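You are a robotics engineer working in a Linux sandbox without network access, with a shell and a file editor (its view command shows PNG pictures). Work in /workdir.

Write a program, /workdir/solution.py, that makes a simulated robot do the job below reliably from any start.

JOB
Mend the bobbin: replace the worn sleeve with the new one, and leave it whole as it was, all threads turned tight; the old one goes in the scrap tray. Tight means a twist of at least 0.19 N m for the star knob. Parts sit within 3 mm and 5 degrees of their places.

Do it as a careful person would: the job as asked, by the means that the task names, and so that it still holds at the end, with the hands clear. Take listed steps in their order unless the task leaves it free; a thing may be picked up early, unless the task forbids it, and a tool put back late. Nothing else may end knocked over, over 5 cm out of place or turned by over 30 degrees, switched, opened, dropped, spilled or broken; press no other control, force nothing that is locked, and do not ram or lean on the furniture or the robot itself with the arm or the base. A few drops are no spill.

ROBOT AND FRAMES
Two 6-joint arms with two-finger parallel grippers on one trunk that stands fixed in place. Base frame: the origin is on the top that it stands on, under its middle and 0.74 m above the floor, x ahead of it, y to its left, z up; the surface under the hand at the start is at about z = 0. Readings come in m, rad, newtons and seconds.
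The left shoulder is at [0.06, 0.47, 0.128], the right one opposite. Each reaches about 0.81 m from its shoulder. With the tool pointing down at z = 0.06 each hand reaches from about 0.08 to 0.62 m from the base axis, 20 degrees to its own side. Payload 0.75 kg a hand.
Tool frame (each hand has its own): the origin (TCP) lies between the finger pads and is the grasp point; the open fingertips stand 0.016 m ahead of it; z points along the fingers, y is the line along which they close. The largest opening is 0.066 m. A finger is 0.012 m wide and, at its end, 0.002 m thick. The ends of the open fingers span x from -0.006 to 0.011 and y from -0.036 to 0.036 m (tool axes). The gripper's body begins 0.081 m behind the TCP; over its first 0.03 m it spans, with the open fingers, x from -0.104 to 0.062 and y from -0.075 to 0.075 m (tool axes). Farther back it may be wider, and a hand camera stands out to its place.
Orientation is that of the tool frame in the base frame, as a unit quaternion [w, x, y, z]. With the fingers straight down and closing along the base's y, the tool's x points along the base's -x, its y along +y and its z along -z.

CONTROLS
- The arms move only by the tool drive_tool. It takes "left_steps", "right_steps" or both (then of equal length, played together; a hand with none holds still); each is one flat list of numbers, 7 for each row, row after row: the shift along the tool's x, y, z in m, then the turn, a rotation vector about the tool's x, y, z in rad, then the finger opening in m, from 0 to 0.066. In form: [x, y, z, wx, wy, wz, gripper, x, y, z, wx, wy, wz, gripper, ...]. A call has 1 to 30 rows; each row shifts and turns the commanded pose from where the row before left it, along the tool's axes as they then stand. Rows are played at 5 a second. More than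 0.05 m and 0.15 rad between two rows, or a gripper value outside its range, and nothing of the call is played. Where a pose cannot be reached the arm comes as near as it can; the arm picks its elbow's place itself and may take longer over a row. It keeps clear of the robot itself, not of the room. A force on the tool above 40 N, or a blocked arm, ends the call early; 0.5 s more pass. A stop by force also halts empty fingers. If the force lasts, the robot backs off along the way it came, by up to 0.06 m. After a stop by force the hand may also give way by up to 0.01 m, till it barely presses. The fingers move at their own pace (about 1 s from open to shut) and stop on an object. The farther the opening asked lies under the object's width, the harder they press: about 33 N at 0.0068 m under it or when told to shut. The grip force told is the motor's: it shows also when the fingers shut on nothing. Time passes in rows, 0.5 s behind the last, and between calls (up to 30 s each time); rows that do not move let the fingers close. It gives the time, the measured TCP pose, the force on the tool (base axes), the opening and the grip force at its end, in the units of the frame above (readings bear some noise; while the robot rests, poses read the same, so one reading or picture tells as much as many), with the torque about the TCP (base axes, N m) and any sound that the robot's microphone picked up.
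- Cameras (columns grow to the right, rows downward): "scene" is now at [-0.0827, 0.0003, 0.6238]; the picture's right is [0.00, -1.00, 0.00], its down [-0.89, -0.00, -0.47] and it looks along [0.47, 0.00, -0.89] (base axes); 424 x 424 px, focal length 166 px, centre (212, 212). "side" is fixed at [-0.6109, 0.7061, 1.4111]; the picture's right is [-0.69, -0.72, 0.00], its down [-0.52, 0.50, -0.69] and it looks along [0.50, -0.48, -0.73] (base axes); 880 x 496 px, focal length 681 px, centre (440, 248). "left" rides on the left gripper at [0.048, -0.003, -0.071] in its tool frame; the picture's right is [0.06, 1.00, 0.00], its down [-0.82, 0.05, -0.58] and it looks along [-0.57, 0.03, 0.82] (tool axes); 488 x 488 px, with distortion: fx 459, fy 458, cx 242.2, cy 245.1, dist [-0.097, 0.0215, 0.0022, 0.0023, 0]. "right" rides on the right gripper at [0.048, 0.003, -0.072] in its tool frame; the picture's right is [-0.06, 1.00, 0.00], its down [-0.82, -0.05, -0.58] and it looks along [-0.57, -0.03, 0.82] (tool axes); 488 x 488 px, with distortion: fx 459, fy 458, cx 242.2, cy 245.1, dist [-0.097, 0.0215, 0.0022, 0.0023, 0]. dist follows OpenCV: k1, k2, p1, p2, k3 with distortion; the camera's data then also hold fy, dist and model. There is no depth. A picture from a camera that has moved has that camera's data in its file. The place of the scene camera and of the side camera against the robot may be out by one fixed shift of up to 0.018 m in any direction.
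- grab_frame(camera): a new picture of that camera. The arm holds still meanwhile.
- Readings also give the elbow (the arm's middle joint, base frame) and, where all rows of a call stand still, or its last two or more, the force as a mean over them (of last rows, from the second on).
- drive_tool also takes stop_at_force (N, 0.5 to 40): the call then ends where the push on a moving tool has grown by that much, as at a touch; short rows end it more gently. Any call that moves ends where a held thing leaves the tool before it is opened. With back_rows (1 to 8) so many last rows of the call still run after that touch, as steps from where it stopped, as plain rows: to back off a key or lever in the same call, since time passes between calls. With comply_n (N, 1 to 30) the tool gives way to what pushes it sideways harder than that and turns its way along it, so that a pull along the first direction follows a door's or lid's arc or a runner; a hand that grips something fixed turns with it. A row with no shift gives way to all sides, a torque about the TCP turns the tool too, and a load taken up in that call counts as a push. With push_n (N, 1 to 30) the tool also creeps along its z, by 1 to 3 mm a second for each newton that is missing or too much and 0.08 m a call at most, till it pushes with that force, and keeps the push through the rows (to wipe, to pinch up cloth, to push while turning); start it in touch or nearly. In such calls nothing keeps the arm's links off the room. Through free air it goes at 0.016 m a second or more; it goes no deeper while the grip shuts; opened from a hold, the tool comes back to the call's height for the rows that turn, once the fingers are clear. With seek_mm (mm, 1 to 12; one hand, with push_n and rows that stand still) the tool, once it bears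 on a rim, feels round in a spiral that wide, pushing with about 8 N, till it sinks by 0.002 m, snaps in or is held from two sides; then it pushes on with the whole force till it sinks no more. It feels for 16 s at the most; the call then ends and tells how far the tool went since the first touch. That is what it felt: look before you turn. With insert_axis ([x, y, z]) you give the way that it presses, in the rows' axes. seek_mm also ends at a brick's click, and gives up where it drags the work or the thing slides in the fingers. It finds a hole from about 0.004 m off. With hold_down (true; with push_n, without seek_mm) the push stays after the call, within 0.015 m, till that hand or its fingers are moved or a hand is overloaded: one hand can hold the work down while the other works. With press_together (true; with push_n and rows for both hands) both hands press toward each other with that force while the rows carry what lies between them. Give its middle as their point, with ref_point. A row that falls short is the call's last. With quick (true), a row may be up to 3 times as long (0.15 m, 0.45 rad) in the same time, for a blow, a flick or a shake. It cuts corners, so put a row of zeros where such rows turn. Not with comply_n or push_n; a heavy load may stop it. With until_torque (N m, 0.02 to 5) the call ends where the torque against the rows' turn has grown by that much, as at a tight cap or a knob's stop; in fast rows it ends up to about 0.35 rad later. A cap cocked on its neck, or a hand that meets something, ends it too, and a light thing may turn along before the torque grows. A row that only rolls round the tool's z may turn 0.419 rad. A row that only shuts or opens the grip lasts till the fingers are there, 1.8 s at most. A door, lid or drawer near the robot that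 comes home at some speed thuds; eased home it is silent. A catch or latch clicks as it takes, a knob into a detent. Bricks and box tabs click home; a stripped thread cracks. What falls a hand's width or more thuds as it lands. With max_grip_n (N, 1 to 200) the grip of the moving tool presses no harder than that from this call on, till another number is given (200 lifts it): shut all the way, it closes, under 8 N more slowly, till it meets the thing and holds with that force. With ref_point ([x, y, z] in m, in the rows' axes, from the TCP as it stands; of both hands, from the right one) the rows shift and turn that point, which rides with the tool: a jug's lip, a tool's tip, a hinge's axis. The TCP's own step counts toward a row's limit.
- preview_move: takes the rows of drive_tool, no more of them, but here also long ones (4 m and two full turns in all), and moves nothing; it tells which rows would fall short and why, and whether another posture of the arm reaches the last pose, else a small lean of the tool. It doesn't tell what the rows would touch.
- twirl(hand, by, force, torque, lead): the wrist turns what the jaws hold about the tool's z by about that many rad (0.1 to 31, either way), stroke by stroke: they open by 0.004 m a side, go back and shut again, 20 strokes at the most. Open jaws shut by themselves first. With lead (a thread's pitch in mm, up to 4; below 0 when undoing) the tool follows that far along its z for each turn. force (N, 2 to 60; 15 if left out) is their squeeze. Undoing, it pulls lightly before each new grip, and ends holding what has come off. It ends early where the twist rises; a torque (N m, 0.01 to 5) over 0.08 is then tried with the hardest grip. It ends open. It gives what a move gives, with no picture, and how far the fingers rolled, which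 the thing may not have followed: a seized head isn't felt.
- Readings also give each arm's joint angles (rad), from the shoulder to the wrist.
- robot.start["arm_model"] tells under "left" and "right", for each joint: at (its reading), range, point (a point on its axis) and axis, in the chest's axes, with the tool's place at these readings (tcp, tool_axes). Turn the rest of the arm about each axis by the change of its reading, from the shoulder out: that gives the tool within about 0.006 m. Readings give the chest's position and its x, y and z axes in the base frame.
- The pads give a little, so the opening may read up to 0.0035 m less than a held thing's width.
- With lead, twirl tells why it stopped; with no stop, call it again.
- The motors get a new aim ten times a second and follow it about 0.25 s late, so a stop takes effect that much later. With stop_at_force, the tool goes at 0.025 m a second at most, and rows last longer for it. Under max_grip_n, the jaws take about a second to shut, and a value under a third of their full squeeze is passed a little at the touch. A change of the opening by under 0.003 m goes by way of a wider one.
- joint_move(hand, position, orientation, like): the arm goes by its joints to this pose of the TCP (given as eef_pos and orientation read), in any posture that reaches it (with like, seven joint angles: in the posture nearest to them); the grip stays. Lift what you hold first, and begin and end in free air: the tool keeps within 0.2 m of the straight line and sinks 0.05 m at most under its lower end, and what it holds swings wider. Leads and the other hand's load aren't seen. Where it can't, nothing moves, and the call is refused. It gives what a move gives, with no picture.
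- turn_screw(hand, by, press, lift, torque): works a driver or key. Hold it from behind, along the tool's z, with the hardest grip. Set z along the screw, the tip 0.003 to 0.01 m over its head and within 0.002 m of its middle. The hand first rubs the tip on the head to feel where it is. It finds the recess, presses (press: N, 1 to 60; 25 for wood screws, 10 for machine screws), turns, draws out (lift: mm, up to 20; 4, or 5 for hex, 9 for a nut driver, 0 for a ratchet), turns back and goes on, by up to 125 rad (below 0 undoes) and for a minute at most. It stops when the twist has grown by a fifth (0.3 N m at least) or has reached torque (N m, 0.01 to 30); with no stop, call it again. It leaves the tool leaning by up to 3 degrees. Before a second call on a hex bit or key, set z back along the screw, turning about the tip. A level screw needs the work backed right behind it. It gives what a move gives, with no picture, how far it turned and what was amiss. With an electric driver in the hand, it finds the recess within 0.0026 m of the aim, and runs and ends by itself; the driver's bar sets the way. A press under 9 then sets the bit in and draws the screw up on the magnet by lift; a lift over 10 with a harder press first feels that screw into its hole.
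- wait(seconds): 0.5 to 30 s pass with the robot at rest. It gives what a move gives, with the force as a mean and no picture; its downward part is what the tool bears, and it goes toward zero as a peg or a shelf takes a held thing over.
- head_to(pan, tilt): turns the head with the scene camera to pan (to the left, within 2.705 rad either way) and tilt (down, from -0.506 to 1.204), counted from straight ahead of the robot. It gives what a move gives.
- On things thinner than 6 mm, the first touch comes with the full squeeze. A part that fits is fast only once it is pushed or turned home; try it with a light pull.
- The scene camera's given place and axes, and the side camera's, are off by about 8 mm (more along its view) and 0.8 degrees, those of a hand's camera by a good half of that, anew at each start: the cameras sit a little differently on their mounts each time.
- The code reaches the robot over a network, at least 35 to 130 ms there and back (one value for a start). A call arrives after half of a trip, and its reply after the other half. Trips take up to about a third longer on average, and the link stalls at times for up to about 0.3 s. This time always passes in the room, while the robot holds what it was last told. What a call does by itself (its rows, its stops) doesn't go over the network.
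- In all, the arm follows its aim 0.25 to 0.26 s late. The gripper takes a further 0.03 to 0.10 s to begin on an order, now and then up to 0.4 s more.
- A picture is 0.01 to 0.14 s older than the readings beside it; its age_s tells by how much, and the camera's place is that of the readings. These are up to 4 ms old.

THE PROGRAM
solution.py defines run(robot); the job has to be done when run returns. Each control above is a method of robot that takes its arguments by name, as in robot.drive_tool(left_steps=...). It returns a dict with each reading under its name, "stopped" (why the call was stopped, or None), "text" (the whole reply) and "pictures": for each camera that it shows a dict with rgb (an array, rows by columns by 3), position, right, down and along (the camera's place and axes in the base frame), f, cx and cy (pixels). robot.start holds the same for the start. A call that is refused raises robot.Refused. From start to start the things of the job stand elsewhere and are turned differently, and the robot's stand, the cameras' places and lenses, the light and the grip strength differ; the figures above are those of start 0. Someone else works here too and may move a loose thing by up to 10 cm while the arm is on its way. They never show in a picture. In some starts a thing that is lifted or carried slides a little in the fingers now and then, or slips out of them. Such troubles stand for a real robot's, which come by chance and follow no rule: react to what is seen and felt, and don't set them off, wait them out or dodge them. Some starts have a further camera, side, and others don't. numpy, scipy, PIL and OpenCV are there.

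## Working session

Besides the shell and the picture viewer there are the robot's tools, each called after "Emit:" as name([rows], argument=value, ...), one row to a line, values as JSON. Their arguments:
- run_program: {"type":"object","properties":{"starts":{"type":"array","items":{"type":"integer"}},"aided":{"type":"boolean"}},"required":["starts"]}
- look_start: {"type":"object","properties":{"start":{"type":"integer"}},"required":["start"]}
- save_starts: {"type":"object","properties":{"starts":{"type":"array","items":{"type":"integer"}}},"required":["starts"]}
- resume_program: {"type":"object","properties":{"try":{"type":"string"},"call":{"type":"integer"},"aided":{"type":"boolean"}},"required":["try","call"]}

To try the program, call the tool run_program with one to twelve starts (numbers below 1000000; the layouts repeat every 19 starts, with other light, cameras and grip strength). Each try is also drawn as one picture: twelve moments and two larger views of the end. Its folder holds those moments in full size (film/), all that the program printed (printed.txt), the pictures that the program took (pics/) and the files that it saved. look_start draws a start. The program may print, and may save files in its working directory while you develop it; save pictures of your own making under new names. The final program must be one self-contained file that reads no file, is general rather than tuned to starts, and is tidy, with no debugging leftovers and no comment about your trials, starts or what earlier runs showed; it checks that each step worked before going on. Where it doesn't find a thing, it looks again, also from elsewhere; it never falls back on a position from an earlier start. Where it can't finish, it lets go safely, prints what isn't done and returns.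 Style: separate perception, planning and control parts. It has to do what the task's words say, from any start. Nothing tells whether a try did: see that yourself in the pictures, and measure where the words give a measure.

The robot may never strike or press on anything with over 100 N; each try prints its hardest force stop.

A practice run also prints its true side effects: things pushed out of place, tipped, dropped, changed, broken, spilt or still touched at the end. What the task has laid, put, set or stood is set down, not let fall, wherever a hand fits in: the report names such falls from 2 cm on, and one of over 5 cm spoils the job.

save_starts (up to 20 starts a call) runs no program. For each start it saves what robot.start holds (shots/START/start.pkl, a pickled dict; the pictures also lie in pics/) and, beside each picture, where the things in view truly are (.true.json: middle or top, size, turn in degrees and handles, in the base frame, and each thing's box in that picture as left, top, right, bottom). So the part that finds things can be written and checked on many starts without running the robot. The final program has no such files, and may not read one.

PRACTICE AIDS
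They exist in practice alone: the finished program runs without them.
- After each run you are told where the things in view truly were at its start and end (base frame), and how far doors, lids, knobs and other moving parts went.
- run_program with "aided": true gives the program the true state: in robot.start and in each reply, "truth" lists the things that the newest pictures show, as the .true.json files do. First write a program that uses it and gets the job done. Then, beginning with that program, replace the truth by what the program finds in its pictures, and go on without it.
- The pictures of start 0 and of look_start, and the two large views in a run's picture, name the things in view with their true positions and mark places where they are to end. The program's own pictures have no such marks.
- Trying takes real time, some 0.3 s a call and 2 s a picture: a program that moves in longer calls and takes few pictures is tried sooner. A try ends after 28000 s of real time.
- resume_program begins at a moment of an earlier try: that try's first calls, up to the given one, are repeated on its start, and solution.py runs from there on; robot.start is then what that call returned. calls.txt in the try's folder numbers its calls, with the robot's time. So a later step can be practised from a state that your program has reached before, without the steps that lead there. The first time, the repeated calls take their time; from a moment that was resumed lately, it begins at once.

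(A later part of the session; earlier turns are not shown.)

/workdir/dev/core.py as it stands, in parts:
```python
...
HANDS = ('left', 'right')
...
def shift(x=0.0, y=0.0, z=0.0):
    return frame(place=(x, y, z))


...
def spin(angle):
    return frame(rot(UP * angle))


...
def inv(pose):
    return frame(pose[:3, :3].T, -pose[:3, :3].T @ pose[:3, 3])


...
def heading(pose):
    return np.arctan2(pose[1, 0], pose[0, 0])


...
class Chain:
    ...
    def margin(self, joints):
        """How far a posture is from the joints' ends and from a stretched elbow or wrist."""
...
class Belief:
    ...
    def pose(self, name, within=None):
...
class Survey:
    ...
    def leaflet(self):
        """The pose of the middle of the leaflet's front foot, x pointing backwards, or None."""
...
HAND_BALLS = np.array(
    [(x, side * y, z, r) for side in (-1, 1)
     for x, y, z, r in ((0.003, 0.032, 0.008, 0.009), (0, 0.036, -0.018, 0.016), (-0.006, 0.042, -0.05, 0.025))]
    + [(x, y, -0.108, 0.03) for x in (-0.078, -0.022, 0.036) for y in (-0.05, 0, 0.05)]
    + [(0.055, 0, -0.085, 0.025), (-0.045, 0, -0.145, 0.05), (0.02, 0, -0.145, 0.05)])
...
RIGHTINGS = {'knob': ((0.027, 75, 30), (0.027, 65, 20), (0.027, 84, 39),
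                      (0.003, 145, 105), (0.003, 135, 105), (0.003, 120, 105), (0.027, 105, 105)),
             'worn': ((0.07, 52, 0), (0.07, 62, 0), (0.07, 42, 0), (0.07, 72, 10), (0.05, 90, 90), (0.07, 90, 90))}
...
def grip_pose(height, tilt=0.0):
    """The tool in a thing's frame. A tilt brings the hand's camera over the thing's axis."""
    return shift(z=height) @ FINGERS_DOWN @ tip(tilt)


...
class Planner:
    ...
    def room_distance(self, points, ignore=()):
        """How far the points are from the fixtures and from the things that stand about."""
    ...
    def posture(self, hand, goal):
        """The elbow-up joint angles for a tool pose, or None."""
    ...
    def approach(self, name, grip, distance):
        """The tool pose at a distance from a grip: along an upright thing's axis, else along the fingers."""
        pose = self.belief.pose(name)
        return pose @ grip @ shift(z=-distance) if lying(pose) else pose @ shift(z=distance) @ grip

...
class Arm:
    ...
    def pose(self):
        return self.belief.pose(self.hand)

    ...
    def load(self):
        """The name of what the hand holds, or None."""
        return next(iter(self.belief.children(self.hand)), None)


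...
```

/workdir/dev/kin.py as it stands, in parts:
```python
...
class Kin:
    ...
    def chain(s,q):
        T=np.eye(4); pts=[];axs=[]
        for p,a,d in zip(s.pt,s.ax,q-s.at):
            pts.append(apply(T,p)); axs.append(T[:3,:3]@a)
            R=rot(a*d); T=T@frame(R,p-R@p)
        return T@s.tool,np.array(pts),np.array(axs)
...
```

```bash
cd /workdir; cat dev/parts/p0_base.py; cat dev/hook.py dev/res.py dev/res4.py dev/wrap.py dev/rnd.py; ls runs/055_start135; tail -40 runs/055_start135/log.txt | cut -c1-200
```

```text
"""Mends the sanding bobbin: knob off, worn sleeve into the tray, new sleeve on, knob tight.

Perception fits the parts' outlines to the pictures and keeps one Kalman estimate of the parts
and of the arms' own errors. Planning picks postures and ways that keep clear of the room.
Control drives the soft joints. The job ties them together and checks every step.
"""
from collections import Counter
from contextlib import suppress
from functools import partial
from itertools import product
from types import SimpleNamespace

import cv2
import numpy as np
from scipy.spatial.transform import Rotation

HANDS = ('left', 'right')
UP = np.array([0.0, 0.0, 1.0])
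WIDE_OPEN = 0.066

# Sizes in metres. Each thing's frame lies in the middle of its underside, z up.
PLATE = (0.0504, 0.0655, 0.014)
COLLAR_R, COLLAR_TOP = 0.029, 0.030
DRUM_R, CHAMFER_FOOT, CHAMFER_R, DRUM_TOP = 0.025, 0.116, 0.0228, 0.119
STUD_R, STUD_TIP_R, STUD_TOP = 0.0049, 0.004, 0.133
PITCH, THREAD_START = 0.0015, 0.128
SLEEVE_R, BORE_R, SLEEVE_H = 0.0276, 0.0256, 0.088
FLANGE_R, FLANGE_FOOT, FLANGE_H, HOLE_R, NECK_R, NECK_TOP = 0.0271, 0.0006, 0.0037, 0.006, 0.0115, 0.0175
STAR_R, STAR_LOBE, STAR_FOOT, STAR_EDGE, KNOB_H = 0.0201, 0.0019, 0.0205, 0.0298, 0.0329
TRAY, TRAY_FLOOR = (0.060, 0.075, 0.035), 0.004
CLEATS = (0.073, 0.088, 0.015)
LEAFLET_HALF, LEAFLET_DEPTH, LEAFLET_LEAN, LEAFLET_H = 0.21, 0.193, 0.125, 0.265

# Rounded boxes (half x, half y, corner radius, height) that cover each thing. The tray is hollow.
BULK = {'stand': ((*CLEATS[:2], 0, CLEATS[2]), (0, 0, COLLAR_R, STUD_TOP)), 'tray': ((*TRAY[:2], 0, TRAY[2]),),
        'worn': ((0, 0, SLEEVE_R, SLEEVE_H),), 'new': ((0, 0, SLEEVE_R, SLEEVE_H),),
        'knob': ((0, 0, FLANGE_R, KNOB_H),)}
TITLE = {'stand': 'bobbin stand', 'tray': 'scrap tray', 'knob': 'star knob', 'worn': 'worn sleeve',
         'new': 'new sleeve'}
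SMALL_PARTS = ('knob', 'worn', 'new')
MIDDLE = {'stand': 0.0, 'tray': 0.0, 'knob': KNOB_H / 2, 'worn': SLEEVE_H / 2, 'new': SLEEVE_H / 2}


class Trouble(Exception):
    """A step did not work out."""


# =================================================================================================
# Geometry
# =================================================================================================

def frame(turn=np.eye(3), place=(0, 0, 0)):
    pose = np.eye(4)
    pose[:3, :3], pose[:3, 3] = turn, place
    return pose


def shift(x=0.0, y=0.0, z=0.0):
    return frame(place=(x, y, z))


def rot(vector):
    return cv2.Rodrigues(np.asarray(vector, float))[0]


def rotvec(matrix):
    return Rotation.from_matrix(matrix).as_rotvec()


def spin(angle):
    return frame(rot(UP * angle))


def tip(degrees):
    return frame(rot([0, np.radians(degrees), 0]))


def twist(six):
    return frame(rot(six[3:]), six[:3])


def inv(pose):
    return frame(pose[:3, :3].T, -pose[:3, :3].T @ pose[:3, 3])


def apply(pose, points):
    return points @ pose[:3, :3].T + pose[:3, 3]


def adjoint(pose):
    turn = pose[:3, :3]
    return np.block([[turn, np.cross(pose[:3, 3], turn.T).T], [np.zeros((3, 3)), turn]])


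def unit(vectors):
    return vectors / np.maximum(np.linalg.norm(vectors, axis=-1, keepdims=True), 1e-12)


def circle(count):
    angle = np.arange(count) * 2 * np.pi / count
    return np.stack([np.cos(angle), np.sin(angle), 0 * angle], 1)


def lean(pose):
    """The angle between a frame's z axis and its parent's."""
    return np.arccos(np.clip(pose[2, 2], -1, 1))


def lying(pose):
    return lean(pose) > 0.7


def heading(pose):
    return np.arctan2(pose[1, 0], pose[0, 0])


def headed(pose, angle):
    """The pose turned about its own z axis so that its x axis heads this way in the room."""
    return pose @ spin(angle - heading(pose))


def wrap(angle):
    return (angle + np.pi) % (2 * np.pi) - np.pi


def axes_frame(columns, place):
    u, _, vt = np.linalg.svd(np.array(columns, float).T)
    return frame(u @ vt, place)


class Chain:
    """The kinematics of one arm."""

    def __init__(self, start, hand):
        model = start['arm_model'][hand]
        chest = axes_frame(start['chest axes'], start['chest position'])
        self.moving = [i for i, (low, high) in enumerate(model['range']) if high > low]
        self.start = np.array(model['at'])[self.moving]
        self.low, self.high = np.array(model['range'])[self.moving].T
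        self.points = apply(chest, np.array(model['point'])[self.moving])
        self.axes = unit(np.array(model['axis'])[self.moving] @ chest[:3, :3].T)
        self.start_tool = chest @ axes_frame(model['tool_axes'], model['tcp'])
        self.shoulder = self.points[1]

    def links(self, joints):
        """The tool's pose, and a point and the direction of each joint's axis."""
        pose, points, axes = np.eye(4), [], []
        for point, axis, angle in zip(self.points, self.axes, joints - self.start):
            points.append(apply(pose, point))
            axes.append(pose[:3, :3] @ axis)
            turn = rot(axis * angle)
            pose = pose @ frame(turn, point - turn @ point)
        return pose @ self.start_tool, np.array(points), np.array(axes)

    def tool(self, joints):
        return self.links(joints)[0]

    def solve(self, goal, seed):
        """The joint angles near the seed that put the tool at the goal, or None."""
        joints = np.array(seed, float)
        for _ in range(30):
            pose, points, axes = self.links(joints)
            miss = np.r_[goal[:3, 3] - pose[:3, 3], rotvec(goal[:3, :3] @ pose[:3, :3].T)]
            if np.abs(miss).max() < 3e-5:
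                return joints
            rates = np.vstack([np.cross(axes, pose[:3, 3] - points).T, axes.T])
            step = np.linalg.solve(rates.T @ rates + 1e-5 * np.eye(6), rates.T @ miss)
            joints = joints + step * min(1, 0.5 / np.abs(step).max())
        return None

    def margin(self, joints):
        """How far a posture is from the joints' ends and from a stretched elbow or wrist."""
        _, points, _ = self.links(joints)
        upper, fore = unit(points[2] - points[1]), unit(points[4] - points[2])
        bend = np.arccos(np.clip(upper @ fore, -1, 1))
        return min((joints - self.low).min(), (self.high - joints).min(), bend - 0.3,
                   joints[4] - 0.15)


"""Development wrapper: logs calls, draws fits, compares with the truth, saves checkpoints."""
import sys, os, pickle, time, builtins, traceback
sys.path.insert(0,'/workdir/dev')
import numpy as np, cv2
import core
from core import *
np.set_printoptions(precision=4,suppress=True,linewidth=200)
NAME={'stand':'bobbin stand','worn':'worn sleeve','new':'new sleeve','knob':'star knob','tray':'scrap tray'}
MID={'stand':0.0665,'worn':0.044,'new':0.044,'knob':0.016,'tray':0.0175}
S=type('S',(),{})(); S.n=0; S.f=None; S.truth={}; S.job=None; S.k=0; S.t=0; S.last=None
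def log(*a): builtins.print(*a,file=S.f,flush=True)
class Proxy:
    def __init__(s,robot): s.r=robot; s.start=robot.start; s.Refused=robot.Refused
    def __getattr__(s,name):
        fn=getattr(s.r,name)
        def call(**kw):
            out=fn(**kw); S.n+=1; S.t=out.get('time_s',S.t)
            for t in out.get('truth') or []:
                if 'centre' in t: S.truth[t['name']]=t
            if name=='drive_tool':
                h='left' if 'left_steps' in kw else 'right'; rows=np.array(kw[h+'_steps']).reshape(-1,7)
                opt={k:v for k,v in kw.items() if not k.endswith('_steps')}
                log(f'[{S.n}] t={S.t} {h} rows {len(rows)} sum {(rows[:,:3].sum(0)*1e3).round(1)} roll {rows[:,5].sum():.2f} g {rows[-1,6]} {opt or ""} -> {out[h+"_eef_pos"]} j7 {out[h+"_joint angles"][6]} F {out[h+"_force"]} T {out[h+"_ft_torque"]} op {out[h+"_opening"]} {out[h+"_grasp_force"]}', out['stopped'] or '')
            elif name!='grab_frame': log(f'[{S.n}] {name} {kw}')
            if name!='grab_frame':
                for l in out['text'].split('\n'):
                    if 'out of reach' in l or l and not l.startswith(('time_s','left','right','chest','head','truth')): log('      >>',l[:400])
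            return out
        return call
def overlay(view,fit,text,scale=1.5):
    im=cv2.resize(np.clip(view.raw,0,255).astype(np.uint8)[:,:,::-1],None,fx=scale,fy=scale,interpolation=cv2.INTER_CUBIC).copy()
    if fit is not None:
        for p,w in zip(fit.samples.pixel,fit.weight):
            cv2.circle(im,tuple(int(v) for v in np.round(((p+.5)*scale-.5)*8)),10 if view.camera!='scene' else 4,(0,255,0) if w>.3 else (0,0,255),-1,cv2.LINE_AA,3)
    cv2.putText(im,text,(3,int(im.shape[0]-8)),0,.7,(0,255,255),2)
    return im
def report(b,names):
    for n in names:
        if n in NAME and n in b.local:
            T=b.pose(n); c=apply(T,UP*MID[n]); t=S.truth.get(NAME[n]); par=b.parent[n]; L=b.local[n]
            sd=np.sqrt(np.diag(b.cov[b.block[n],b.block[n]]))
            log(f'      {n}: {c} tilt {np.degrees(lean(T)):.2f} yaw {np.degrees(heading(T)):.0f}',f'| in {par}: {(L[:3,3]*1e3).round(1)} ax {L[:3,2].round(3)}' if par else '', f'| true {t["centre"]} tilt {t["tilt"]} yaw {t["yaw"]}' if t else '')
def slim(view):
    import copy
    v=copy.copy(view); v.neutral=np.median((view.raw/np.maximum(view.rgb,1e-3)).reshape(-1,3),0); v.raw=cv2.imencode('.png',np.clip(view.raw+.5,0,255).astype(np.uint8))[1]; v.rgb=None; v.hidden=None; v.slopes=None; v.edge_maps=None
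    return v
def unslim(f):
    b,v,names,slack=pickle.load(open(f,'rb')); v.raw=cv2.imdecode(v.raw,1).astype(np.float32); v.balance(v.neutral); v.hidden=np.zeros(v.raw.shape[:2],np.uint8)
    return b,v,names,slack
_match=Belief.match; _observe=Belief.observe
def match(self,view,names,slack=Belief.SLACK):
    t0=time.time(); pre=pickle.dumps((self,slim(view),names,slack)) if KEEP else None
    fit=_match(self,view,names,slack); S.k+=1; S.last=fit
    txt=f'{S.n} {"+".join(names)} '+(f'{fit.support:.2f}' if fit else 'none')
    os.makedirs('fit',exist_ok=True); stem=f'fit/{S.n:03d}_{S.k:03d}_{"+".join(names)}'
    cv2.imwrite(stem+'.jpg',overlay(view,fit,txt))
    if KEEP: open(stem+'.pkl','wb').write(pre)
    if fit:
        x=fit.evidence[2].reshape(-1,6)
        log(f'   fit {view.camera} {txt} n={len(fit.weight)} each',[round(float(fit.weight[fit.samples.owner==i].mean()),2) if (fit.samples.owner==i).any() else None for i in range(len(names))],f'|u| {np.linalg.norm(fit.u):.1f}',' '.join(f'{(r[:3]*1e3).round(1)}{np.degrees(r[3:]).round(1)}' for r in x),f'{time.time()-t0:.2f}s')
    else: log('   fit',view.camera,txt)
    return fit
def observe(self,view,*names,**kw):
    ok=_observe(self,view,*names,**kw); report(self,names)
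    if not ok: log('      NOT SEEN')
    return ok
KEEP=True
Belief.match=match; Belief.observe=observe
_play=Arm.play
def play(self,rows,**o):
    before=self.belief.joints[self.hand].copy(); r=_play(self,rows,**o); j=self.belief.joints[self.hand]
    log('      lead',((self.command-j)*1e3).round(1).tolist(),'moved',((j-before)*1e3).round(1).tolist(),'sense',self.sense.astype(int).tolist(),'bias',(self.bias*1e3).round().tolist())
    return r
Arm.play=play
def rel(job,name):
    T=job.belief.pose(name,'stand'); t=S.truth.get(NAME[name]); s=S.truth.get(NAME['stand'])
    log(f'      REL {name} bottom {(T[:3,3]*1e3).round(1)} tilt {np.degrees(T[:2,2]).round(1)}', f'| true mid {(np.array(t["centre"])-np.r_[s["centre"][:2],MID[name]])*1e3} tilt {t["tilt"]}' if t and s else '')
def put_robot(job,r):
    job.robot=r; job.scout.robot=r; job.failures=(Trouble,r.Refused,np.linalg.LinAlgError) if r else None
    for a in job.arms.values(): a.robot=r
def save(tag):
    job=S.job; robot=job.robot
    put_robot(job,None); pickle.dump((job,S.n,S.truth),open(f'ck_{tag}.pkl','wb')); put_robot(job,robot); log(f'=== checkpoint {tag} at call {S.n} t={S.t}')
def begin(robot,resume=None):
    S.f=open('log.txt','w'); S.n=0; S.k=0; S.truth={}; S.step=0; robot=Proxy(robot)
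    if resume:
        job,S.n,S.truth=pickle.load(open(resume,'rb')); put_robot(job,robot)
    else:
        pickle.dump(robot.start,open('start_copy.pkl','wb'))
        for t in robot.start.get('truth') or []:
            if 'centre' in t: S.truth[t['name']]=t
        job=Job(robot)
    S.job=job
    return job
def _print(*a):
    builtins.print(f'[call {S.n} t={S.t}]',*a); log('!!!',*a)
core.print=_print
_undone=Job.undone
def undone(self):
    out=[]
    for title,step in _undone(self):
        def go(title=title,step=step):
            S.step+=1; tag=f'{S.step:02d}_{title.replace(" ","_")}'; save(tag); t0=time.process_time()
            log(f"STEP {tag} call {S.n}")
            try: step()
            except Trouble: log(traceback.format_exc()); raise
            finally: log(f'=== end {tag} cpu {time.process_time()-t0:.1f}')
        out.append((title,go))
    return out
Job.undone=undone
def traced(cls,name,fmt=None):
    fn=getattr(cls,name)
    def w(self,*a,**k):
        t0=time.process_time()
        txt=' '.join(x.hand if isinstance(x,Arm) else str(x[:3,3].round(3)) if isinstance(x,np.ndarray) and x.shape==(4,4) else str(x) if isinstance(x,(str,int,float,tuple)) else '' for x in a)
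        log(f'--> {name} {txt}')
        r=fn(self,*a,**k)
        if isinstance(r,(bool,float,np.floating,np.bool_)): log(f'<-- {name} = {r}')
        return r
    setattr(cls,name,w)
for n in 'study_bobbin glance spot identify inspect fell_back find'.split(): traced(Scout,n)
for n in 'take draw_off carry stand_up touch_down set_down set_aside fetch enter lower leave_on_bobbin'.split(): traced(Handler,n)
for n in 'reach grip release tighten'.split(): traced(Turner,n)
for n in 'travel park'.split(): traced(Arm,n)
traced(Job,'recover')
_watch=Handler.watch
def watch(self,arm):
    _watch(self,arm)
    if S.truth: rel(S.job,arm.load())
Handler.watch=watch
def finish(job):
    job.mend(); job.leave(); errors(job); _print('END',job.report())
def errors(job):
    b=job.belief
    for h in HANDS:
        d=inv(b.given_mount[h])@b.local[h+' eye']; sd=np.sqrt(np.diag(b.cov))
        log('   ',h,'joint err deg',np.degrees(b.error[h]).round(2),'mount',(d[:3,3]*1e3).round(1),np.degrees(rotvec(d[:3,:3])).round(2),'sd',(sd[b.block[h+' eye']][:3]*1e3).round(1),'cam in tool',b.local[h+' eye'][:3,3],'bias',(job.arms[h].bias*1e3).round())
import sys,glob,re; sys.path.insert(0,'/workdir/dev')
from fault import *
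def checkpoint(robot):
    best=(9,None)
    for f in sorted(glob.glob('/workdir/runs/*/log.txt'))[::-1][:80]:
        for m in re.finditer(r'=== checkpoint (\S+) at call (\d+) t=(\S+)',open(f).read()):
            if abs(float(m[3])-robot.start['time_s'])<0.25:
                p=os.path.dirname(f)+f'/ck_{m[1]}.pkl'; job=pickle.load(open(p,'rb'))[0]
                d=sum(np.abs(np.array(robot.start[h+'_joint angles'])[job.belief.chain[h].moving]-job.belief.joints[h]).sum() for h in HANDS)
                if d<=best[0]: best=(d,p)
    print('resuming',best); return best[1]
def run(robot):
    job=begin(robot,checkpoint(robot))
    job.planner.dead_ends=getattr(job.planner,'dead_ends',{h:[] for h in HANDS})
    finish(job)
import sys; sys.path.insert(0,'/workdir/dev')
from fault import *
def run(robot):
    robot.start['pictures']={c:robot.grab_frame(camera=c)['pictures'][c] for c in ('scene','left','right')}
    st=robot.start; chest=inv(axes_frame(st['chest axes'],st['chest position']))
    for h in HANDS:
        ch=Chain(st,h); q=np.array(st[h+'_joint angles']); T,P,A=ch.links(q[ch.moving]); m=st['arm_model'][h]
        pts,axs=np.array(m['point']),np.array(m['axis']); pts[ch.moving]=apply(chest,P); axs[ch.moving]=A@chest[:3,:3].T; T=chest@T
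        m.update(at=q.tolist(),point=pts.tolist(),axis=axs.tolist(),tcp=T[:3,3].tolist(),tool_axes=T[:3,:3].T.tolist())
    _suppose=Scout.suppose
    def suppose(self,name,pose,spread):
        _suppose(self,name,pose,spread)
        if name=='stand': self.belief.forget('knob',False)
    Scout.suppose=suppose
    job=begin(robot); job.prepare(); b=job.belief
    b.last_seen['knob']=np.array([.3,-.12,0])
    job.scout.study_bobbin(job.arms['right'])
    finish(job)
import sys; sys.path.insert(0,'/workdir/dev')
from hook import *
def run(robot):
    finish(begin(robot))
import sys; sys.path.insert(0,'/workdir/dev')
from fault import *
import zlib
def run(robot):
    rng=np.random.default_rng(zlib.crc32(robot.start['pictures']['scene']['rgb'].tobytes()))
    name=['knob','knob','knob','worn','new','new'][rng.integers(6)]; nth=int(rng.integers(1,3)) if name=='knob' else 1; part=float(rng.uniform(0.02,1))
    print('forced drop',name,nth,round(part,2))
    drop(name,nth,part,tilt=float(rng.uniform(0,20)),axis=(*rng.normal(size=2),0))
    finish(begin(robot))
calls.txt
ck_01_find_the_star_knob.pkl
ck_02_stand_the_star_knob_up.pkl
ck_03_stand_the_star_knob_up.pkl
ck_04_stand_the_star_knob_up.pkl
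ck_05_stand_the_star_knob_up.pkl
ck_06_stand_the_star_knob_up.pkl
ck_07_stand_the_star_knob_up.pkl
ck_08_stand_the_star_knob_up.pkl
ck_09_stand_the_star_knob_up.pkl
ck_10_stand_the_star_knob_up.pkl
film
film.png
fit
log.txt
pics
printed.txt
solution.py
start_copy.pkl
[60] t=375.1 left rows 3 sum [0. 0. 0.] roll 0.00 g 0.066 {'max_grip_n': 25} -> [0.2584, 0.4711, 0.3228] j7 0.002 F [0.1, -0.2, -0.2] T [-0.01, -0.02, 0.0] op 0.0658 0.1 
      lead [-0.4, -4.8, -5.6, 1.3, -2.9, -1.5] moved [0.0, -0.1, 0.4, 0.0, -0.3, 0.0] sense [0, 0, 0, 0, 0, 0] bias [-0.0, -5.0, -5.0, 1.0, -3.0, -1.0]
[61] joint_move {'hand': 'left', 'position': [0.2585934491224898, 0.47093492580023616, 0.3253361732415125], 'orientation': [0.0036507858344542103, -0.0022648004875878945, 0.9999880038049906, 0.0023525
[62] t=377.0 right rows 3 sum [0. 0. 0.] roll 0.00 g 0.066 {'max_grip_n': 25} -> [0.3013, -0.1225, 0.2016] j7 -0.995 F [-0.6, -3.9, -2.4] T [0.09, -0.07, 0.0] op 0.0656 0.2 
      lead [-1.1, -18.1, -9.2, -3.3, 1.5, -0.8] moved [-0.9, 1.0, -3.8, 1.4, 2.1, -1.8] sense [-1, -1, -1, -1, 1, -1] bias [-0.0, -8.0, -8.0, 0.0, 1.0, -1.0]
[63] joint_move {'hand': 'right', 'position': [0.302115444494119, -0.12313262779242322, 0.2116722907694018], 'orientation': [0.13067791799154788, 0.8309844633868113, -0.4939287641843314, 0.22005108332
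=== checkpoint 10_stand_the_star_knob_up at call 63 t=377.8
STEP 10_stand_the_star_knob_up call 63
--> stand_up knob
Traceback (most recent call last):
  File "/workdir/dev/hook.py", line 105, in go
    try: step()
         ~~~~^^
  File "/workdir/dev/hook.py", line 117, in w
    r=fn(self,*a,**k)
  File "/workdir/dev/core.py", line 1655, in stand_up
    hand, grip, spot = self.planner.choose_righting(name)
                       ~~~~~~~~~~~~~~~~~~~~~~~~~~~~^^^^^^
  File "/workdir/dev/core.py", line 1099, in choose_righting
    raise Trouble(f'no hand can stand the {TITLE[name]} up')
core.Trouble: no hand can stand the star knob up

=== end 10_stand_the_star_knob_up cpu 0.1
!!! Could not stand the star knob up this time: no hand can stand the star knob up
--> recover 
[64] t=379.1 left rows 3 sum [0. 0. 0.] roll 0.00 g 0.066 {'max_grip_n': 25} -> [0.2584, 0.4711, 0.3228] j7 0.002 F [-0.8, -0.4, -0.2] T [0.01, -0.01, 0.05] op 0.0658 0.1 
      lead [-0.4, -4.8, -5.6, 1.3, -2.9, -1.5] moved [0.0, 0.0, 0.0, 0.0, 0.0, 0.0] sense [0, 0, 0, 0, 0, 0] bias [-0.0, -5.0, -6.0, 1.0, -3.0, -1.0]
[65] joint_move {'hand': 'left', 'position': [0.2585934491224898, 0.47093492580023616, 0.3253361732415125], 'orientation': [0.0036507858344542103, -0.0022648004875878945, 0.9999880038049906, 0.0023525
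[66] t=381.0 right rows 3 sum [0. 0. 0.] roll 0.00 g 0.066 {'max_grip_n': 25} -> [0.3011, -0.1224, 0.2018] j7 -0.995 F [0.2, -1.7, -1.5] T [0.05, 0.01, -0.01] op 0.0656 0.1 
      lead [-2.5, -16.8, -10.9, -1.7, 3.1, -2.3] moved [1.4, -1.9, 2.9, -1.5, -2.2, 1.9] sense [-1, -1, -1, -1, 1, -1] bias [1.0, -10.0, -3.0, -1.0, -2.0, 1.0]
[67] joint_move {'hand': 'right', 'position': [0.302115444494119, -0.12313262779242322, 0.2116722907694018], 'orientation': [0.13067791799154788, 0.8309844633868113, -0.4939287641843314, 0.22005108332
--> park 
--> park 
--> travel [ 0.26  -0.47   0.328]
[68] t=388.4 right rows 30 sum [234.2  99.4  20.8] roll 1.04 g 0.066  -> [0.2397, -0.3873, 0.2881] j7 -0.431 F [4.6, 2.8, 3.1] T [0.06, -0.18, 0.04] op 0.0656 0.0 
[69] t=394.1 right rows 26 sum [ 13.3 -17.5 -22. ] roll 0.98 g 0.066  -> [0.2575, -0.4682, 0.3248] j7 0.005 F [-4.5, 0.0, -3.7] T [0.02, 0.19, 0.0] op 0.0656 0.0 
      lead [0.2, 1.2, -17.0, 0.2, -2.0, 2.6] moved [-1161.8, -895.5, 545.8, 448.7, 43.5, 999.6] sense [-1, 1, -1, 1, -1, 1] bias [-0.0, -8.0, -5.0, 0.0, -1.0, -2.0]
    left joint err deg [0. 0. 0. 0. 0. 0.] mount [ -2.6   1.6 -11.3] [ 0.1   0.04 -0.06] sd [0.6 0.7 0.6] cam in tool [ 0.0532 -0.0053 -0.0821] bias [-0. -5. -6.  1. -3. -1.]
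    right joint err deg [ 0.5  -0.06 -0.19 -1.12 -0.59 -0.54] mount [-4.8 -0.2 -9.3] [ 0.37 -0.26 -0.1 ] sd [0.5 0.5 0.6] cam in tool [ 0.0533 -0.0014 -0.0789] bias [  2.  -8. -12.  -2.   1.   1.]
!!! END Not done: stand the star knob up, scrap the worn sleeve, fit the new sleeve, put the star knob back, tighten the star knob.
```

```bash
cd /workdir; grep -n "def set_down" -A45 dev/parts/p6_job.py; cat dev/parts/p2_belief.py | head -70; grep -n "def tipped" -A40 dev/core.py; grep -n "checkpoint\|knob:" runs/055_start135/log.txt | head -12 | cut -c1-220; sed -n 1,200p runs/055_start135/calls.txt | cut -c1-80 | sed -n 135,150p
```

```text
298:    def set_down(self, arm, spot):
299-        """Stands the load on a spot under it, lets go and looks at it."""
300-        name = arm.load()
301-        self.touch_down(arm, spot)
302-        pose = self.belief.pose(name)
303-        self.belief.place(name, shift(*pose[:2, 3], spot[2, 3]) @ spin(heading(pose)), doubt(0.004, 7e-4, 0.3, 5))
304-        arm.fingers(WIDE_OPEN)
305-        arm.rise(arm.pose()[2, 3] + 0.06)
306-        self.scout.see(arm, name)
307-
308-    def set_aside(self, arm, hands):
309-        """Leaves the load on the table where these hands reach it."""
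310-        name = arm.load()
311-        spot = self.planner.choose_spot(arm.hand, hands, name, [inv(self.belief.local[name])])
312-        if spot is None:
313-            raise Trouble(f'there is no room for the {TITLE[name]}')
314-        self.set_down(arm, self.carry(arm, spot, SET_DOWN))
315-
316-    def stand_up(self, name):
317-        """Turns a fallen thing towards upright and lets it settle on the table, to be looked for anew."""
318-        hand, grip, spot = self.planner.choose_righting(name)
319-        arm = self.arms[hand]
320-        self.take(arm, name, grip)
321-        arm.travel(self.tool_for(name, shift(z=SET_DOWN[0]) @ spot))
322-        self.touch_down(arm, spot)
323-        self.belief.forget(name)
324-        arm.fingers(WIDE_OPEN)
325-        arm.rise(arm.pose()[2, 3] + 0.1)
326-
327-    def plan_fetch(self, name, goal, heights, ignore):
328-        """The arm and the grip that best take a thing to a goal, or None."""
329-        best = 0, None
330-        for arm in self.scout.nearest_arms(goal[:3, 3] / 2 + self.belief.pose(name)[:3, 3] / 2):
331-            rating, grip = self.planner.choose_grip(arm.hand, name, goal, heights, ignore)
332-            if rating > best[0] * 1.2:
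333-                best = rating, (arm, grip)
334-        return best[1]
335-
336-    def fetch(self, name, target, floor, heights):
337-        """Gets a thing into a hand that can bring it to a target, passing it on by the table if need be."""
338-        goal, ignore = self.belief.pose(target) @ shift(z=floor), (target, *self.belief.children(target))
339-        arm = self.holder(name)
340-        if arm and self.planner.turn_to_suit(arm.hand, goal, [inv(self.belief.local[name])], heights, ignore)[0] > 0:
341-            return arm
342-        plan = None if arm else self.plan_fetch(name, goal, heights, ignore)
343-        if plan is None:
# =================================================================================================
# Perception: what is believed about the arms and the things
# =================================================================================================

def doubt(across, along, tilt, turn):
    """The covariance of a pose from deviations in metres and degrees, about its z axis and across."""
    return np.diag([across, across, along, *np.radians([tilt, tilt, turn])]) ** 2


def level_doubt(name, pose, *deviations):
    """A doubt about a thing's middle in the room's axes, as a covariance in the thing's own frame."""
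    change = adjoint(inv(pose) @ shift(*apply(pose, UP * MIDDLE[name])))
    return change @ doubt(*deviations) @ change.T


class Belief:
    """A Kalman estimate of each arm's joint errors and of the pose of every camera and thing.

    Cameras and things hang from a parent: the room (None), a hand or another thing.
    """

    NAMES = HANDS + ('left eye', 'right eye', 'scene eye') + tuple(DRAWINGS)
    JOINT_ERROR = np.radians([1.2, 1.2, 1.5, 2.5, 2.5, 2.5])
    JOINT_DRIFT = np.radians([0.08, 0.08, 0.1, 0.15, 0.15, 0.2])
    SLACK = doubt(2e-4, 2e-4, 0.1, 0.2)
    GRIP_PLAY = np.diag([0.0015, 0.0004, 0.002, *np.radians([1, 3, 1])]) ** 2

    def __init__(self, start):
        self.block = {name: np.s_[6 * i:6 * i + 6] for i, name in enumerate(self.NAMES)}
        self.cov = np.zeros((6 * len(self.NAMES),) * 2)
        self.chain = {hand: Chain(start, hand) for hand in HANDS}
        self.joints = {hand: self.chain[hand].start for hand in HANDS}
        self.error = {hand: np.zeros(6) for hand in HANDS}
        self.opening = {hand: start[hand + '_opening'] for hand in HANDS}
        self.parent, self.local, self.given_mount, self.last_seen = {}, {}, {}, {}
        self.place('scene eye', View(start['pictures']['scene'], 'scene').given, doubt(0.012, 0.015, 0.8, 0.8))
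        for hand in HANDS:
            self.loosen(hand, np.diag(self.JOINT_ERROR ** 2))
            self.given_mount[hand] = inv(self.pose(hand)) @ View(start['pictures'][hand], hand).given
            self.place(hand + ' eye', self.given_mount[hand], doubt(0.003, 0.005, 0.4, 0.4), hand)

    def pose(self, name, within=None):
        if within is not None:
            return inv(self.pose(within)) @ self.pose(name)
        if name is None:
            return np.eye(4)
        if name in HANDS:
            return self.chain[name].tool(self.joints[name] + self.error[name])
        return self.pose(self.parent[name]) @ self.local[name]

    def motion(self, name):
        """How a frame moves in the room for each component of the estimate's error."""
        rates = np.zeros((6, len(self.cov)))
        if name in HANDS:
            _, points, axes = self.chain[name].links(self.joints[name] + self.error[name])
            rates[:, self.block[name]] = np.vstack([np.cross(points, axes).T, axes.T])
        elif name is not None:
            rates = self.motion(self.parent[name])
            rates[:, self.block[name]] = adjoint(self.pose(name))
        return rates

    def sway(self, name, within):
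        """The same as seen from another frame, as a twist in the frame's own axes."""
        return adjoint(inv(self.pose(name))) @ (self.motion(name) - self.motion(within))

    def loosen(self, name, cov):
        self.cov[self.block[name], self.block[name]] += cov

    def grip_play(self, name):
        """The doubt about a held thing, which may slide between the pads or swing about them."""
720:def tipped(name, degrees):
721-    """The pose of a small part that leans this far and touches the ground, its middle over the origin."""
722-    angle, (_, _, radius, height) = np.radians(degrees), BULK[name][0]
723-    lowest = max(radius * np.sin(angle), -height * np.cos(angle))
724-    return shift(x=-MIDDLE[name] * np.sin(angle), z=lowest) @ tip(degrees)
725-
726-
727-def resting_poses(name):
728-    """The ways in which a loose thing may rest, each with the play of its lean."""
729-    return [(spin(np.radians(angle)) @ tipped(name, degrees), play) for degrees, play in LEANS.get(name, [(0, 2)])
730-            for angle in (range(0, 360, 30) if degrees % 180 else [0])]
731-
732-
733-def perches(name):
734-    """The ways in which a part may sit loose on the bobbin, each with its doubt. The knob may sit askew."""
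735-    if name != 'knob':
736-        return [(shift(z=height), doubt(3e-4, 0.01, 0.2, 15)) for height in (COLLAR_TOP, 0.06, 0.09, 0.11)]
737-    askew = shift(x=0.005, z=THREAD_START + 0.002) @ tip(24)
738-    return ([(shift(z=THREAD_START), doubt(3e-4, 0.003, 0.2, 15))]
739-            + [(spin(angle) @ askew, doubt(0.004, 0.003, 7, 15)) for angle in np.radians(range(0, 360, 45))])
740-
741-
742-class Survey:
743-    """The table as one camera sees it, with colours taken against the table's own.
744-
745-    known holds balls (x, y, z, radius) round what is already accounted for.
746-    """
747-
748-    def __init__(self, view, eye, known=np.zeros((0, 4))):
749-        self.view, self.eye = view, eye
750-        self.open = self.uncovered(known)
751-        grid = np.stack(np.meshgrid(np.arange(0, 0.5, 0.01), np.arange(-0.45, 0.45, 0.01), [0]), -1)
752-        pixels = self.pixels(grid.reshape(-1, 3))
753-        colours = view.sample(view.raw, pixels[view.sample(self.open, pixels)])
754-        colours = colours[colours[:, 2] > 0.5 * colours[:, 1]]
755-        if len(colours) > 50:
756-            view.balance(np.median(colours[colours.mean(1) >= np.percentile(colours.mean(1), 40)], 0))
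757-        red, green, blue = np.log(np.maximum(view.rgb, 0.03)).transpose(2, 0, 1)
758-        self.light, self.blueness, self.redness = (red + green + blue) / 3, blue - red, red - green
759-        self.red = (self.redness > 0.35) & (self.blueness < -0.25)
760-        self.brown = (self.blueness < -0.11) & (self.redness > -0.27 * self.blueness) & ~self.red
63:=== checkpoint 01_find_the_star_knob at call 23 t=306.9
111:      knob: [ 0.3271 -0.2025  0.0235] tilt 99.13 yaw 115  | true [0.324, -0.201, 0.024] tilt 99 yaw 135.0
116:=== checkpoint 02_stand_the_star_knob_up at call 30 t=336.7
143:=== checkpoint 03_stand_the_star_knob_up at call 35 t=350.2
168:=== checkpoint 04_stand_the_star_knob_up at call 39 t=354.2
193:=== checkpoint 05_stand_the_star_knob_up at call 43 t=358.1
218:=== checkpoint 06_stand_the_star_knob_up at call 47 t=362.0
243:=== checkpoint 07_stand_the_star_knob_up at call 51 t=366.0
268:=== checkpoint 08_stand_the_star_knob_up at call 55 t=369.9
293:=== checkpoint 09_stand_the_star_knob_up at call 59 t=373.8
318:=== checkpoint 10_stand_the_star_knob_up at call 63 t=377.8
135 306.9 s drive_tool
136 306.9 s grab_frame
137 314.9 s drive_tool
138 321.5 s drive_tool
139 323.6 s drive_tool
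140 323.7 s grab_frame
141 330.5 s drive_tool
142 336.7 s drive_tool
143 336.7 s grab_frame
144 346.2 s drive_tool
145 347.0 s joint_move
146 348.1 s drive_tool
147 349.5 s drive_tool
148 350.2 s joint_move
149 351.5 s drive_tool
150 352.3 s joint_move
```

View /workdir/runs/055_start135/film.png

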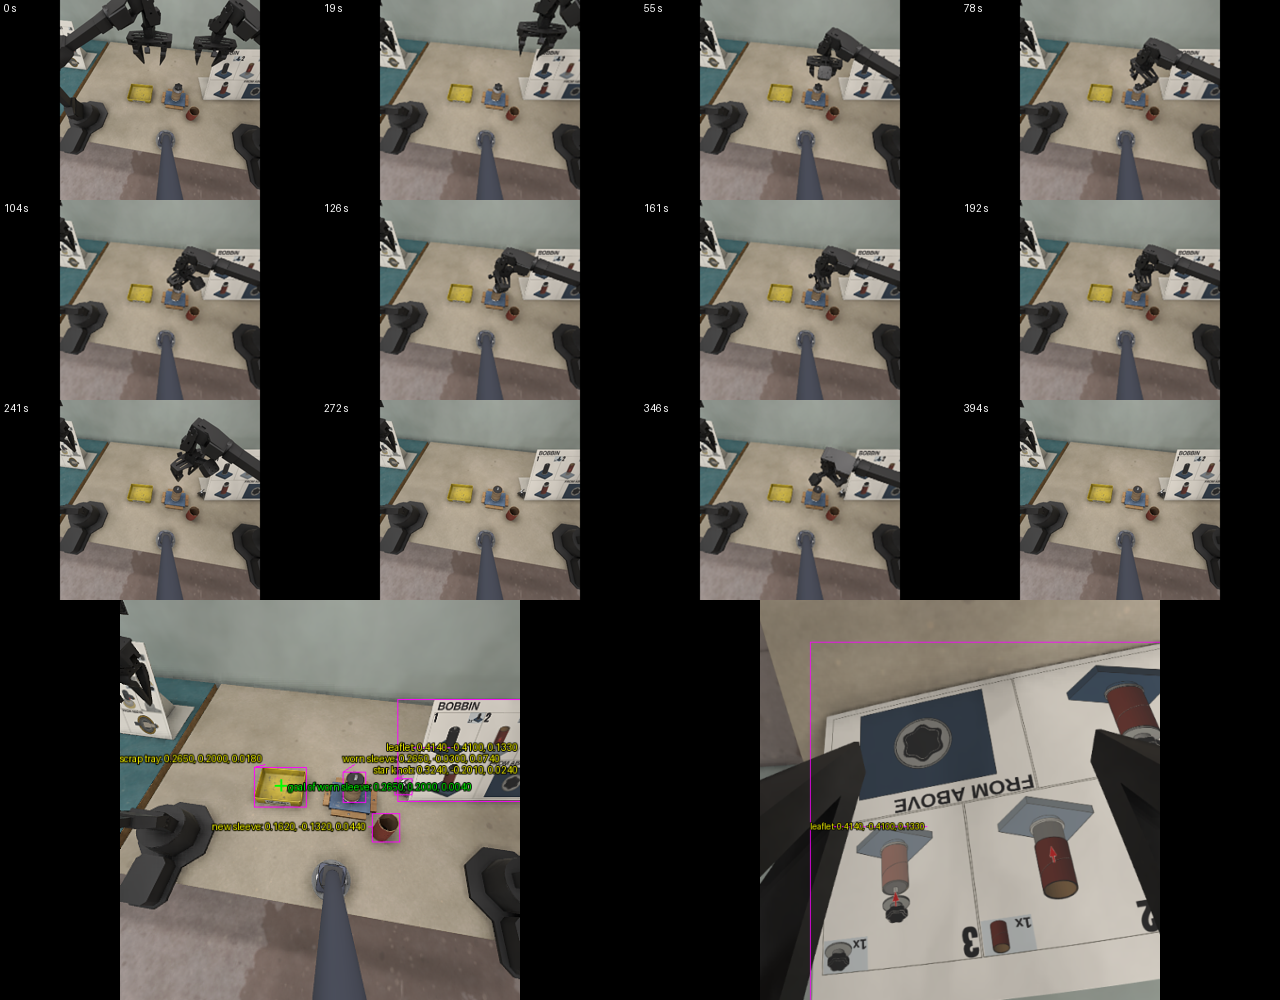

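```bash
cd /workdir; ls runs/055_start135/fit | grep jpg | tail -8; ls runs/055_start135/pics | tail; sed -n 95,118p runs/055_start135/log.txt | cut -c1-200; grep -n "def leaflet" -A32 dev/core.py; grep -n "^LEANS" -A4 dev/core.py
```

```text
030_035_knob.jpg
030_036_knob.jpg
030_037_knob.jpg
030_038_knob.jpg
030_039_knob.jpg
030_040_knob.jpg
030_041_knob.jpg
030_042_knob.jpg
160_right.json
160_right.png
164_right.json
164_right.png
167_right.json
167_right.png
172_scene.json
172_scene.png
175_right.json
175_right.png
   fit right 30 knob 0.25 n=106 each [0.25] |u| 1.0 [  5.8 -12.   -0. ][ 0.2 -0.4  9.2] 0.28s
   fit right 30 knob 0.22 n=154 each [0.22] |u| 1.3 [-7.7 -9.9 -0.6][ -7.6   2.2 -13.3] 0.24s
   fit right 30 knob 0.22 n=158 each [0.22] |u| 1.0 [ -5.   -6.3 -10.3][-1.2  7.7  3.9] 0.25s
   fit right 30 knob 0.29 n=159 each [0.29] |u| 1.7 [  1.8   3.  -10.3][17.5 13.6 -4.1] 0.24s
   fit right 30 knob 0.46 n=170 each [0.46] |u| 0.8 [ 3.  -1.6 -7.7][-3.   3.8 -7.6] 0.27s
   fit right 30 knob 0.23 n=181 each [0.23] |u| 0.7 [ 6.4 -1.2  0.9][-0.2 -8.7  0.1] 0.26s
   fit right 30 knob 0.29 n=181 each [0.29] |u| 1.6 [  9.  -11.6   5.3][-18.1  -8.6   1.3] 0.24s
   fit right 30 knob 0.28 n=176 each [0.28] |u| 1.0 [-1.2  7.8 -0.4][-6.2 -6.   9.7] 0.25s
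   fit right 30 knob 0.60 n=158 each [0.6] |u| 2.7 [  0.9 -10.5  -3. ][-38.1   0.6  13.5] 0.27s
   fit right 30 knob 0.60 n=161 each [0.6] |u| 1.3 [ 1.  -0.2 -5.7][-9.7 -4.1 21.6] 0.28s
   fit right 30 knob 0.63 n=171 each [0.63] |u| 2.0 [ 1.8  8.7 -1.4][ 21.2  -1.3 -27.6] 0.27s
   fit right 30 knob 0.23 n=169 each [0.23] |u| 1.0 [ 4.7 -2.8  3. ][-11.7   1.1   6.6] 0.28s
   fit right 30 knob 0.33 n=154 each [0.33] |u| 1.1 [ 0.2 -4.2  0.2][-15.7  -1.5  -4.5] 0.32s
   fit right 30 knob 0.24 n=166 each [0.24] |u| 0.4 [ 1.2 -1.7 -1.8][-0.2 -3.7  5.4] 0.27s
   fit right 30 knob 0.26 n=103 each [0.26] |u| 0.9 [  5.9 -11.9  -0.5][ 0.7 -2.5  3.2] 0.27s
   fit right 30 knob 0.70 n=162 each [0.7] |u| 0.1 [-0.2  0.3 -0.2][ 0.1  0.  -1.2] 0.25s
      knob: [ 0.3271 -0.2025  0.0235] tilt 99.13 yaw 115  | true [0.324, -0.201, 0.024] tilt 99 yaw 135.0
<-- identify = True
<-- inspect = True
<-- find = True
=== end 01_find_the_star_knob cpu 8.5
=== checkpoint 02_stand_the_star_knob_up at call 30 t=336.7
STEP 02_stand_the_star_knob_up call 30
--> stand_up knob
835:    def leaflet(self):
836-        """The pose of the middle of the leaflet's front foot, x pointing backwards, or None."""
837-        paper = (abs(self.blueness - 0.13) < 0.055) & (abs(self.redness + 0.045) < 0.035) & (self.light > -0.1)
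838-        table = (abs(self.blueness) < 0.06) & (abs(self.redness) < 0.05)
839-        wall = (abs(self.blueness - 0.2) < 0.06) & (abs(self.redness + 0.12) < 0.03)
840-        evidence = paper - ((table | wall) & (self.light > -0.7)).astype(np.float32)
841-        evidence = cv2.GaussianBlur(evidence, (0, 0), 1.0)
842-        patches = self.patches(paper, 0.08)
843-        if not patches or len(patches[0]) < 200:
844-            return None
845-        side, slope = np.array([0, LEAFLET_HALF, 0]), np.array([LEAFLET_LEAN, 0, LEAFLET_H])
846-        back = np.array([LEAFLET_DEPTH, 0, 0])
847-        across, part = np.linspace(-0.95, 0.95, 15)[:, None], np.linspace(0.1, 0.9, 7)[:, None]
848-        inside = np.vstack([across * side + rise * slope for rise in (0.04, 0.3, 0.6, 0.95)]
849-                           + [part * way + 0.95 * end for way in (slope, back) for end in (side, -side)])
850-        outside = np.vstack([across * side - 0.06 * back, part * back + 1.06 * side,
851-                             part * slope - 1.06 * side])
852-        best = np.r_[np.median(patches[0], 0)[:2], 0.0]
853-        for span in (0.24, 0.06, 0.02):
854-            steps, top = np.linspace(-span, span, 21), (-np.inf, best)
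855-            places = best[:2] + np.stack(np.meshgrid(steps, steps), -1).reshape(-1, 2)
856-            for angle in best[2] + 3 * steps:
857-                score = 0
858-                for points, sign in ((inside, 1), (outside, -1)):
859-                    pixels = self.pixels(apply(spin(angle), points) + np.c_[places, 0 * places[:, 0]][:, None])
860-                    score = score + sign * self.view.sample(evidence, pixels).sum(1)
861-                if score.max() > top[0]:
862-                    top = score.max(), np.r_[places[score.argmax()], angle]
863-            best = top[1]
864-        return shift(*best[:2]) @ spin(best[2])
865-
866-
867-# =================================================================================================
715:LEANS = {'knob': ((0, 2), (105, 2), (180, 2), (0, 14), (105, 14), (180, 14)),
716-         'worn': ((0, 2), (90, 2), (0, 12), (58, 10), (80, 8))}
717:LEANS['new'] = LEANS['worn']
718-
719-
720-def tipped(name, degrees):
721-    """The pose of a small part that leans this far and touches the ground, its middle over the origin."""
```

View /workdir/runs/055_start135/fit/030_042_knob.jpg

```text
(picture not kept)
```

```bash
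cd /workdir; export OMP_NUM_THREADS=1 OPENBLAS_NUM_THREADS=1; cat > dev/t_rg.py <<'E'
import sys; sys.path.insert(0,'/workdir/dev')
import hook,pickle
from core import *
np.set_printoptions(precision=3,suppress=True,linewidth=200)
job=pickle.load(open('runs/055_start135/ck_02_stand_the_star_knob_up.pkl','rb'))[0]
b,p=job.belief,job.planner
K=b.pose('knob'); print(K); print('leaflet',p.leaflet[:3,3],np.degrees(heading(p.leaflet)))
print('knob in leaflet',inv(p.leaflet)@K)
print('stand',b.pose('stand')[:3,3],np.degrees(heading(b.pose('stand'))))
base=spin(np.arctan2(*K[2,1::-1]))
for hand in HANDS:
  for h,t,_ in RIGHTINGS['knob']:
    for flip in (0,np.pi):
      hold=grip_pose(h,t)@shift(z=-0.004)@spin(flip)
      row=[]
      for d in (0.07,0):
        T=p.approach('knob',base@hold,d); j=p.posture(hand,T)
        if j is None: row.append(None); continue
        balls=p.balls(hand,j); g=p.room_distance(balls[:,:3],('knob',))-balls[:,3]
        row.append((round(b.chain[hand].margin(j),2),round(g.min(),3),int(g.argmin()),round((balls[:,2]-balls[:,3])[:len(HAND_BALLS)].min(),3)))
      print(hand,h,t,int(flip),row)
E
python3 dev/t_rg.py | sed 's/np.float64//g'
```

```text
[call 0 t=0] [[-0.237  0.591 -0.771  0.339]
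 [ 0.509 -0.6   -0.617 -0.193]
 [-0.827 -0.539 -0.159  0.026]
 [ 0.     0.     0.     1.   ]]
!!! [[-0.237  0.591 -0.771  0.339]
 [ 0.509 -0.6   -0.617 -0.193]
 [-0.827 -0.539 -0.159  0.026]
 [ 0.     0.     0.     1.   ]]
[call 0 t=0] leaflet [ 0.307 -0.442  0.   ] 9.281916281119345
!!! leaflet [ 0.307 -0.442  0.   ] 9.281916281119345
[call 0 t=0] knob in leaflet [[-0.152  0.487 -0.86   0.073]
 [ 0.541 -0.687 -0.485  0.241]
 [-0.827 -0.539 -0.159  0.026]
 [ 0.     0.     0.     1.   ]]
!!! knob in leaflet [[-0.152  0.487 -0.86   0.073]
 [ 0.541 -0.687 -0.485  0.241]
 [-0.827 -0.539 -0.159  0.026]
 [ 0.     0.     0.     1.   ]]
[call 0 t=0] stand [ 0.266 -0.031  0.   ] 0.8287701369784689
!!! stand [ 0.266 -0.031  0.   ] 0.8287701369784689
[call 0 t=0] left 0.027 75 0 [None, None]
!!! left 0.027 75 0 [None, None]
[call 0 t=0] left 0.027 75 3 [None, None]
!!! left 0.027 75 3 [None, None]
[call 0 t=0] left 0.027 65 0 [None, None]
!!! left 0.027 65 0 [None, None]
[call 0 t=0] left 0.027 65 3 [None, None]
!!! left 0.027 65 3 [None, None]
[call 0 t=0] left 0.027 84 0 [None, None]
!!! left 0.027 84 0 [None, None]
[call 0 t=0] left 0.027 84 3 [None, None]
!!! left 0.027 84 3 [None, None]
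[call 0 t=0] left 0.003 145 0 [None, None]
!!! left 0.003 145 0 [None, None]
[call 0 t=0] left 0.003 145 3 [None, None]
!!! left 0.003 145 3 [None, None]
[call 0 t=0] left 0.003 135 0 [None, None]
!!! left 0.003 135 0 [None, None]
[call 0 t=0] left 0.003 135 3 [None, None]
!!! left 0.003 135 3 [None, None]
[call 0 t=0] left 0.003 120 0 [None, None]
!!! left 0.003 120 0 [None, None]
[call 0 t=0] left 0.003 120 3 [None, None]
!!! left 0.003 120 3 [None, None]
[call 0 t=0] left 0.027 105 0 [None, None]
!!! left 0.027 105 0 [None, None]
[call 0 t=0] left 0.027 105 3 [None, None]
!!! left 0.027 105 3 [None, None]
[call 0 t=0] right 0.027 75 0 [((0.44), (-0.02), 0, (0.072)), ((0.2), (-0.054), 2, (0.008))]
!!! right 0.027 75 0 [((0.44), (-0.02), 0, (0.072)), ((0.2), (-0.054), 2, (0.008))]
[call 0 t=0] right 0.027 75 3 [((0.16), (-0.023), 3, (0.074)), ((0.2), (-0.047), 5, (0.01))]
!!! right 0.027 75 3 [((0.16), (-0.023), 3, (0.074)), ((0.2), (-0.047), 5, (0.01))]
[call 0 t=0] right 0.027 65 0 [((0.19), (-0.015), 0, (0.066)), ((-0.03), (-0.049), 2, (0.008))]
!!! right 0.027 65 0 [((0.19), (-0.015), 0, (0.066)), ((-0.03), (-0.049), 2, (0.008))]
[call 0 t=0] right 0.027 65 3 [((0.19), (-0.017), 3, (0.069)), ((-0.03), (-0.046), 4, (0.011))]
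!!! right 0.027 65 3 [((0.19), (-0.017), 3, (0.069)), ((-0.03), (-0.046), 4, (0.011))]
[call 0 t=0] right 0.027 84 0 [((0.65), (-0.036), 6, (0.076)), ((0.43), (-0.058), 2, (0.008))]
!!! right 0.027 84 0 [((0.65), (-0.036), 6, (0.076)), ((0.43), (-0.058), 2, (0.008))]
[call 0 t=0] right 0.027 84 3 [((0.08), (-0.03), 3, (0.077)), ((0.09), (-0.052), 14, (0.01))]
!!! right 0.027 84 3 [((0.08), (-0.03), 3, (0.077)), ((0.09), (-0.052), 14, (0.01))]
[call 0 t=0] right 0.003 145 0 [((-0.11), (-0.03), 26, (0.065)), ((0.24), (-0.027), 12, (0.016))]
!!! right 0.003 145 0 [((-0.11), (-0.03), 26, (0.065)), ((0.24), (-0.027), 12, (0.016))]
[call 0 t=0] right 0.003 145 3 [((-0.11), (-0.03), 26, (0.06)), ((-0.01), (-0.042), 8, (0.012))]
!!! right 0.003 145 3 [((-0.11), (-0.03), 26, (0.06)), ((-0.01), (-0.042), 8, (0.012))]
[call 0 t=0] right 0.003 135 0 [((0.17), (-0.016), 12, (0.072)), ((0.45), (-0.036), 12, (0.015))]
!!! right 0.003 135 0 [((0.17), (-0.016), 12, (0.072)), ((0.45), (-0.036), 12, (0.015))]
[call 0 t=0] right 0.003 135 3 [((-0.0), (-0.033), 8, (0.068)), ((-0.01), (-0.053), 8, (0.012))]
!!! right 0.003 135 3 [((-0.0), (-0.033), 8, (0.068)), ((-0.01), (-0.053), 8, (0.012))]
[call 0 t=0] right 0.003 120 0 [((0.53), (-0.039), 12, (0.079)), ((0.71), (-0.051), 12, (0.014))]
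!!! right 0.003 120 0 [((0.53), (-0.039), 12, (0.079)), ((0.71), (-0.051), 12, (0.014))]
[call 0 t=0] right 0.003 120 3 [((-0.0), (-0.033), 11, (0.077)), ((-0.01), (-0.045), 11, (0.012))]
!!! right 0.003 120 3 [((-0.0), (-0.033), 11, (0.077)), ((-0.01), (-0.045), 11, (0.012))]
[call 0 t=0] right 0.027 105 0 [((0.92), (-0.046), 9, (0.079)), ((0.91), (-0.05), 9, (0.009))]
!!! right 0.027 105 0 [((0.92), (-0.046), 9, (0.079)), ((0.91), (-0.05), 9, (0.009))]
[call 0 t=0] right 0.027 105 3 [((0.01), (-0.041), 5, (0.078)), ((0.01), (-0.054), 5, (0.009))]
!!! right 0.027 105 3 [((0.01), (-0.041), 5, (0.078)), ((0.01), (-0.054), 5, (0.009))]
```

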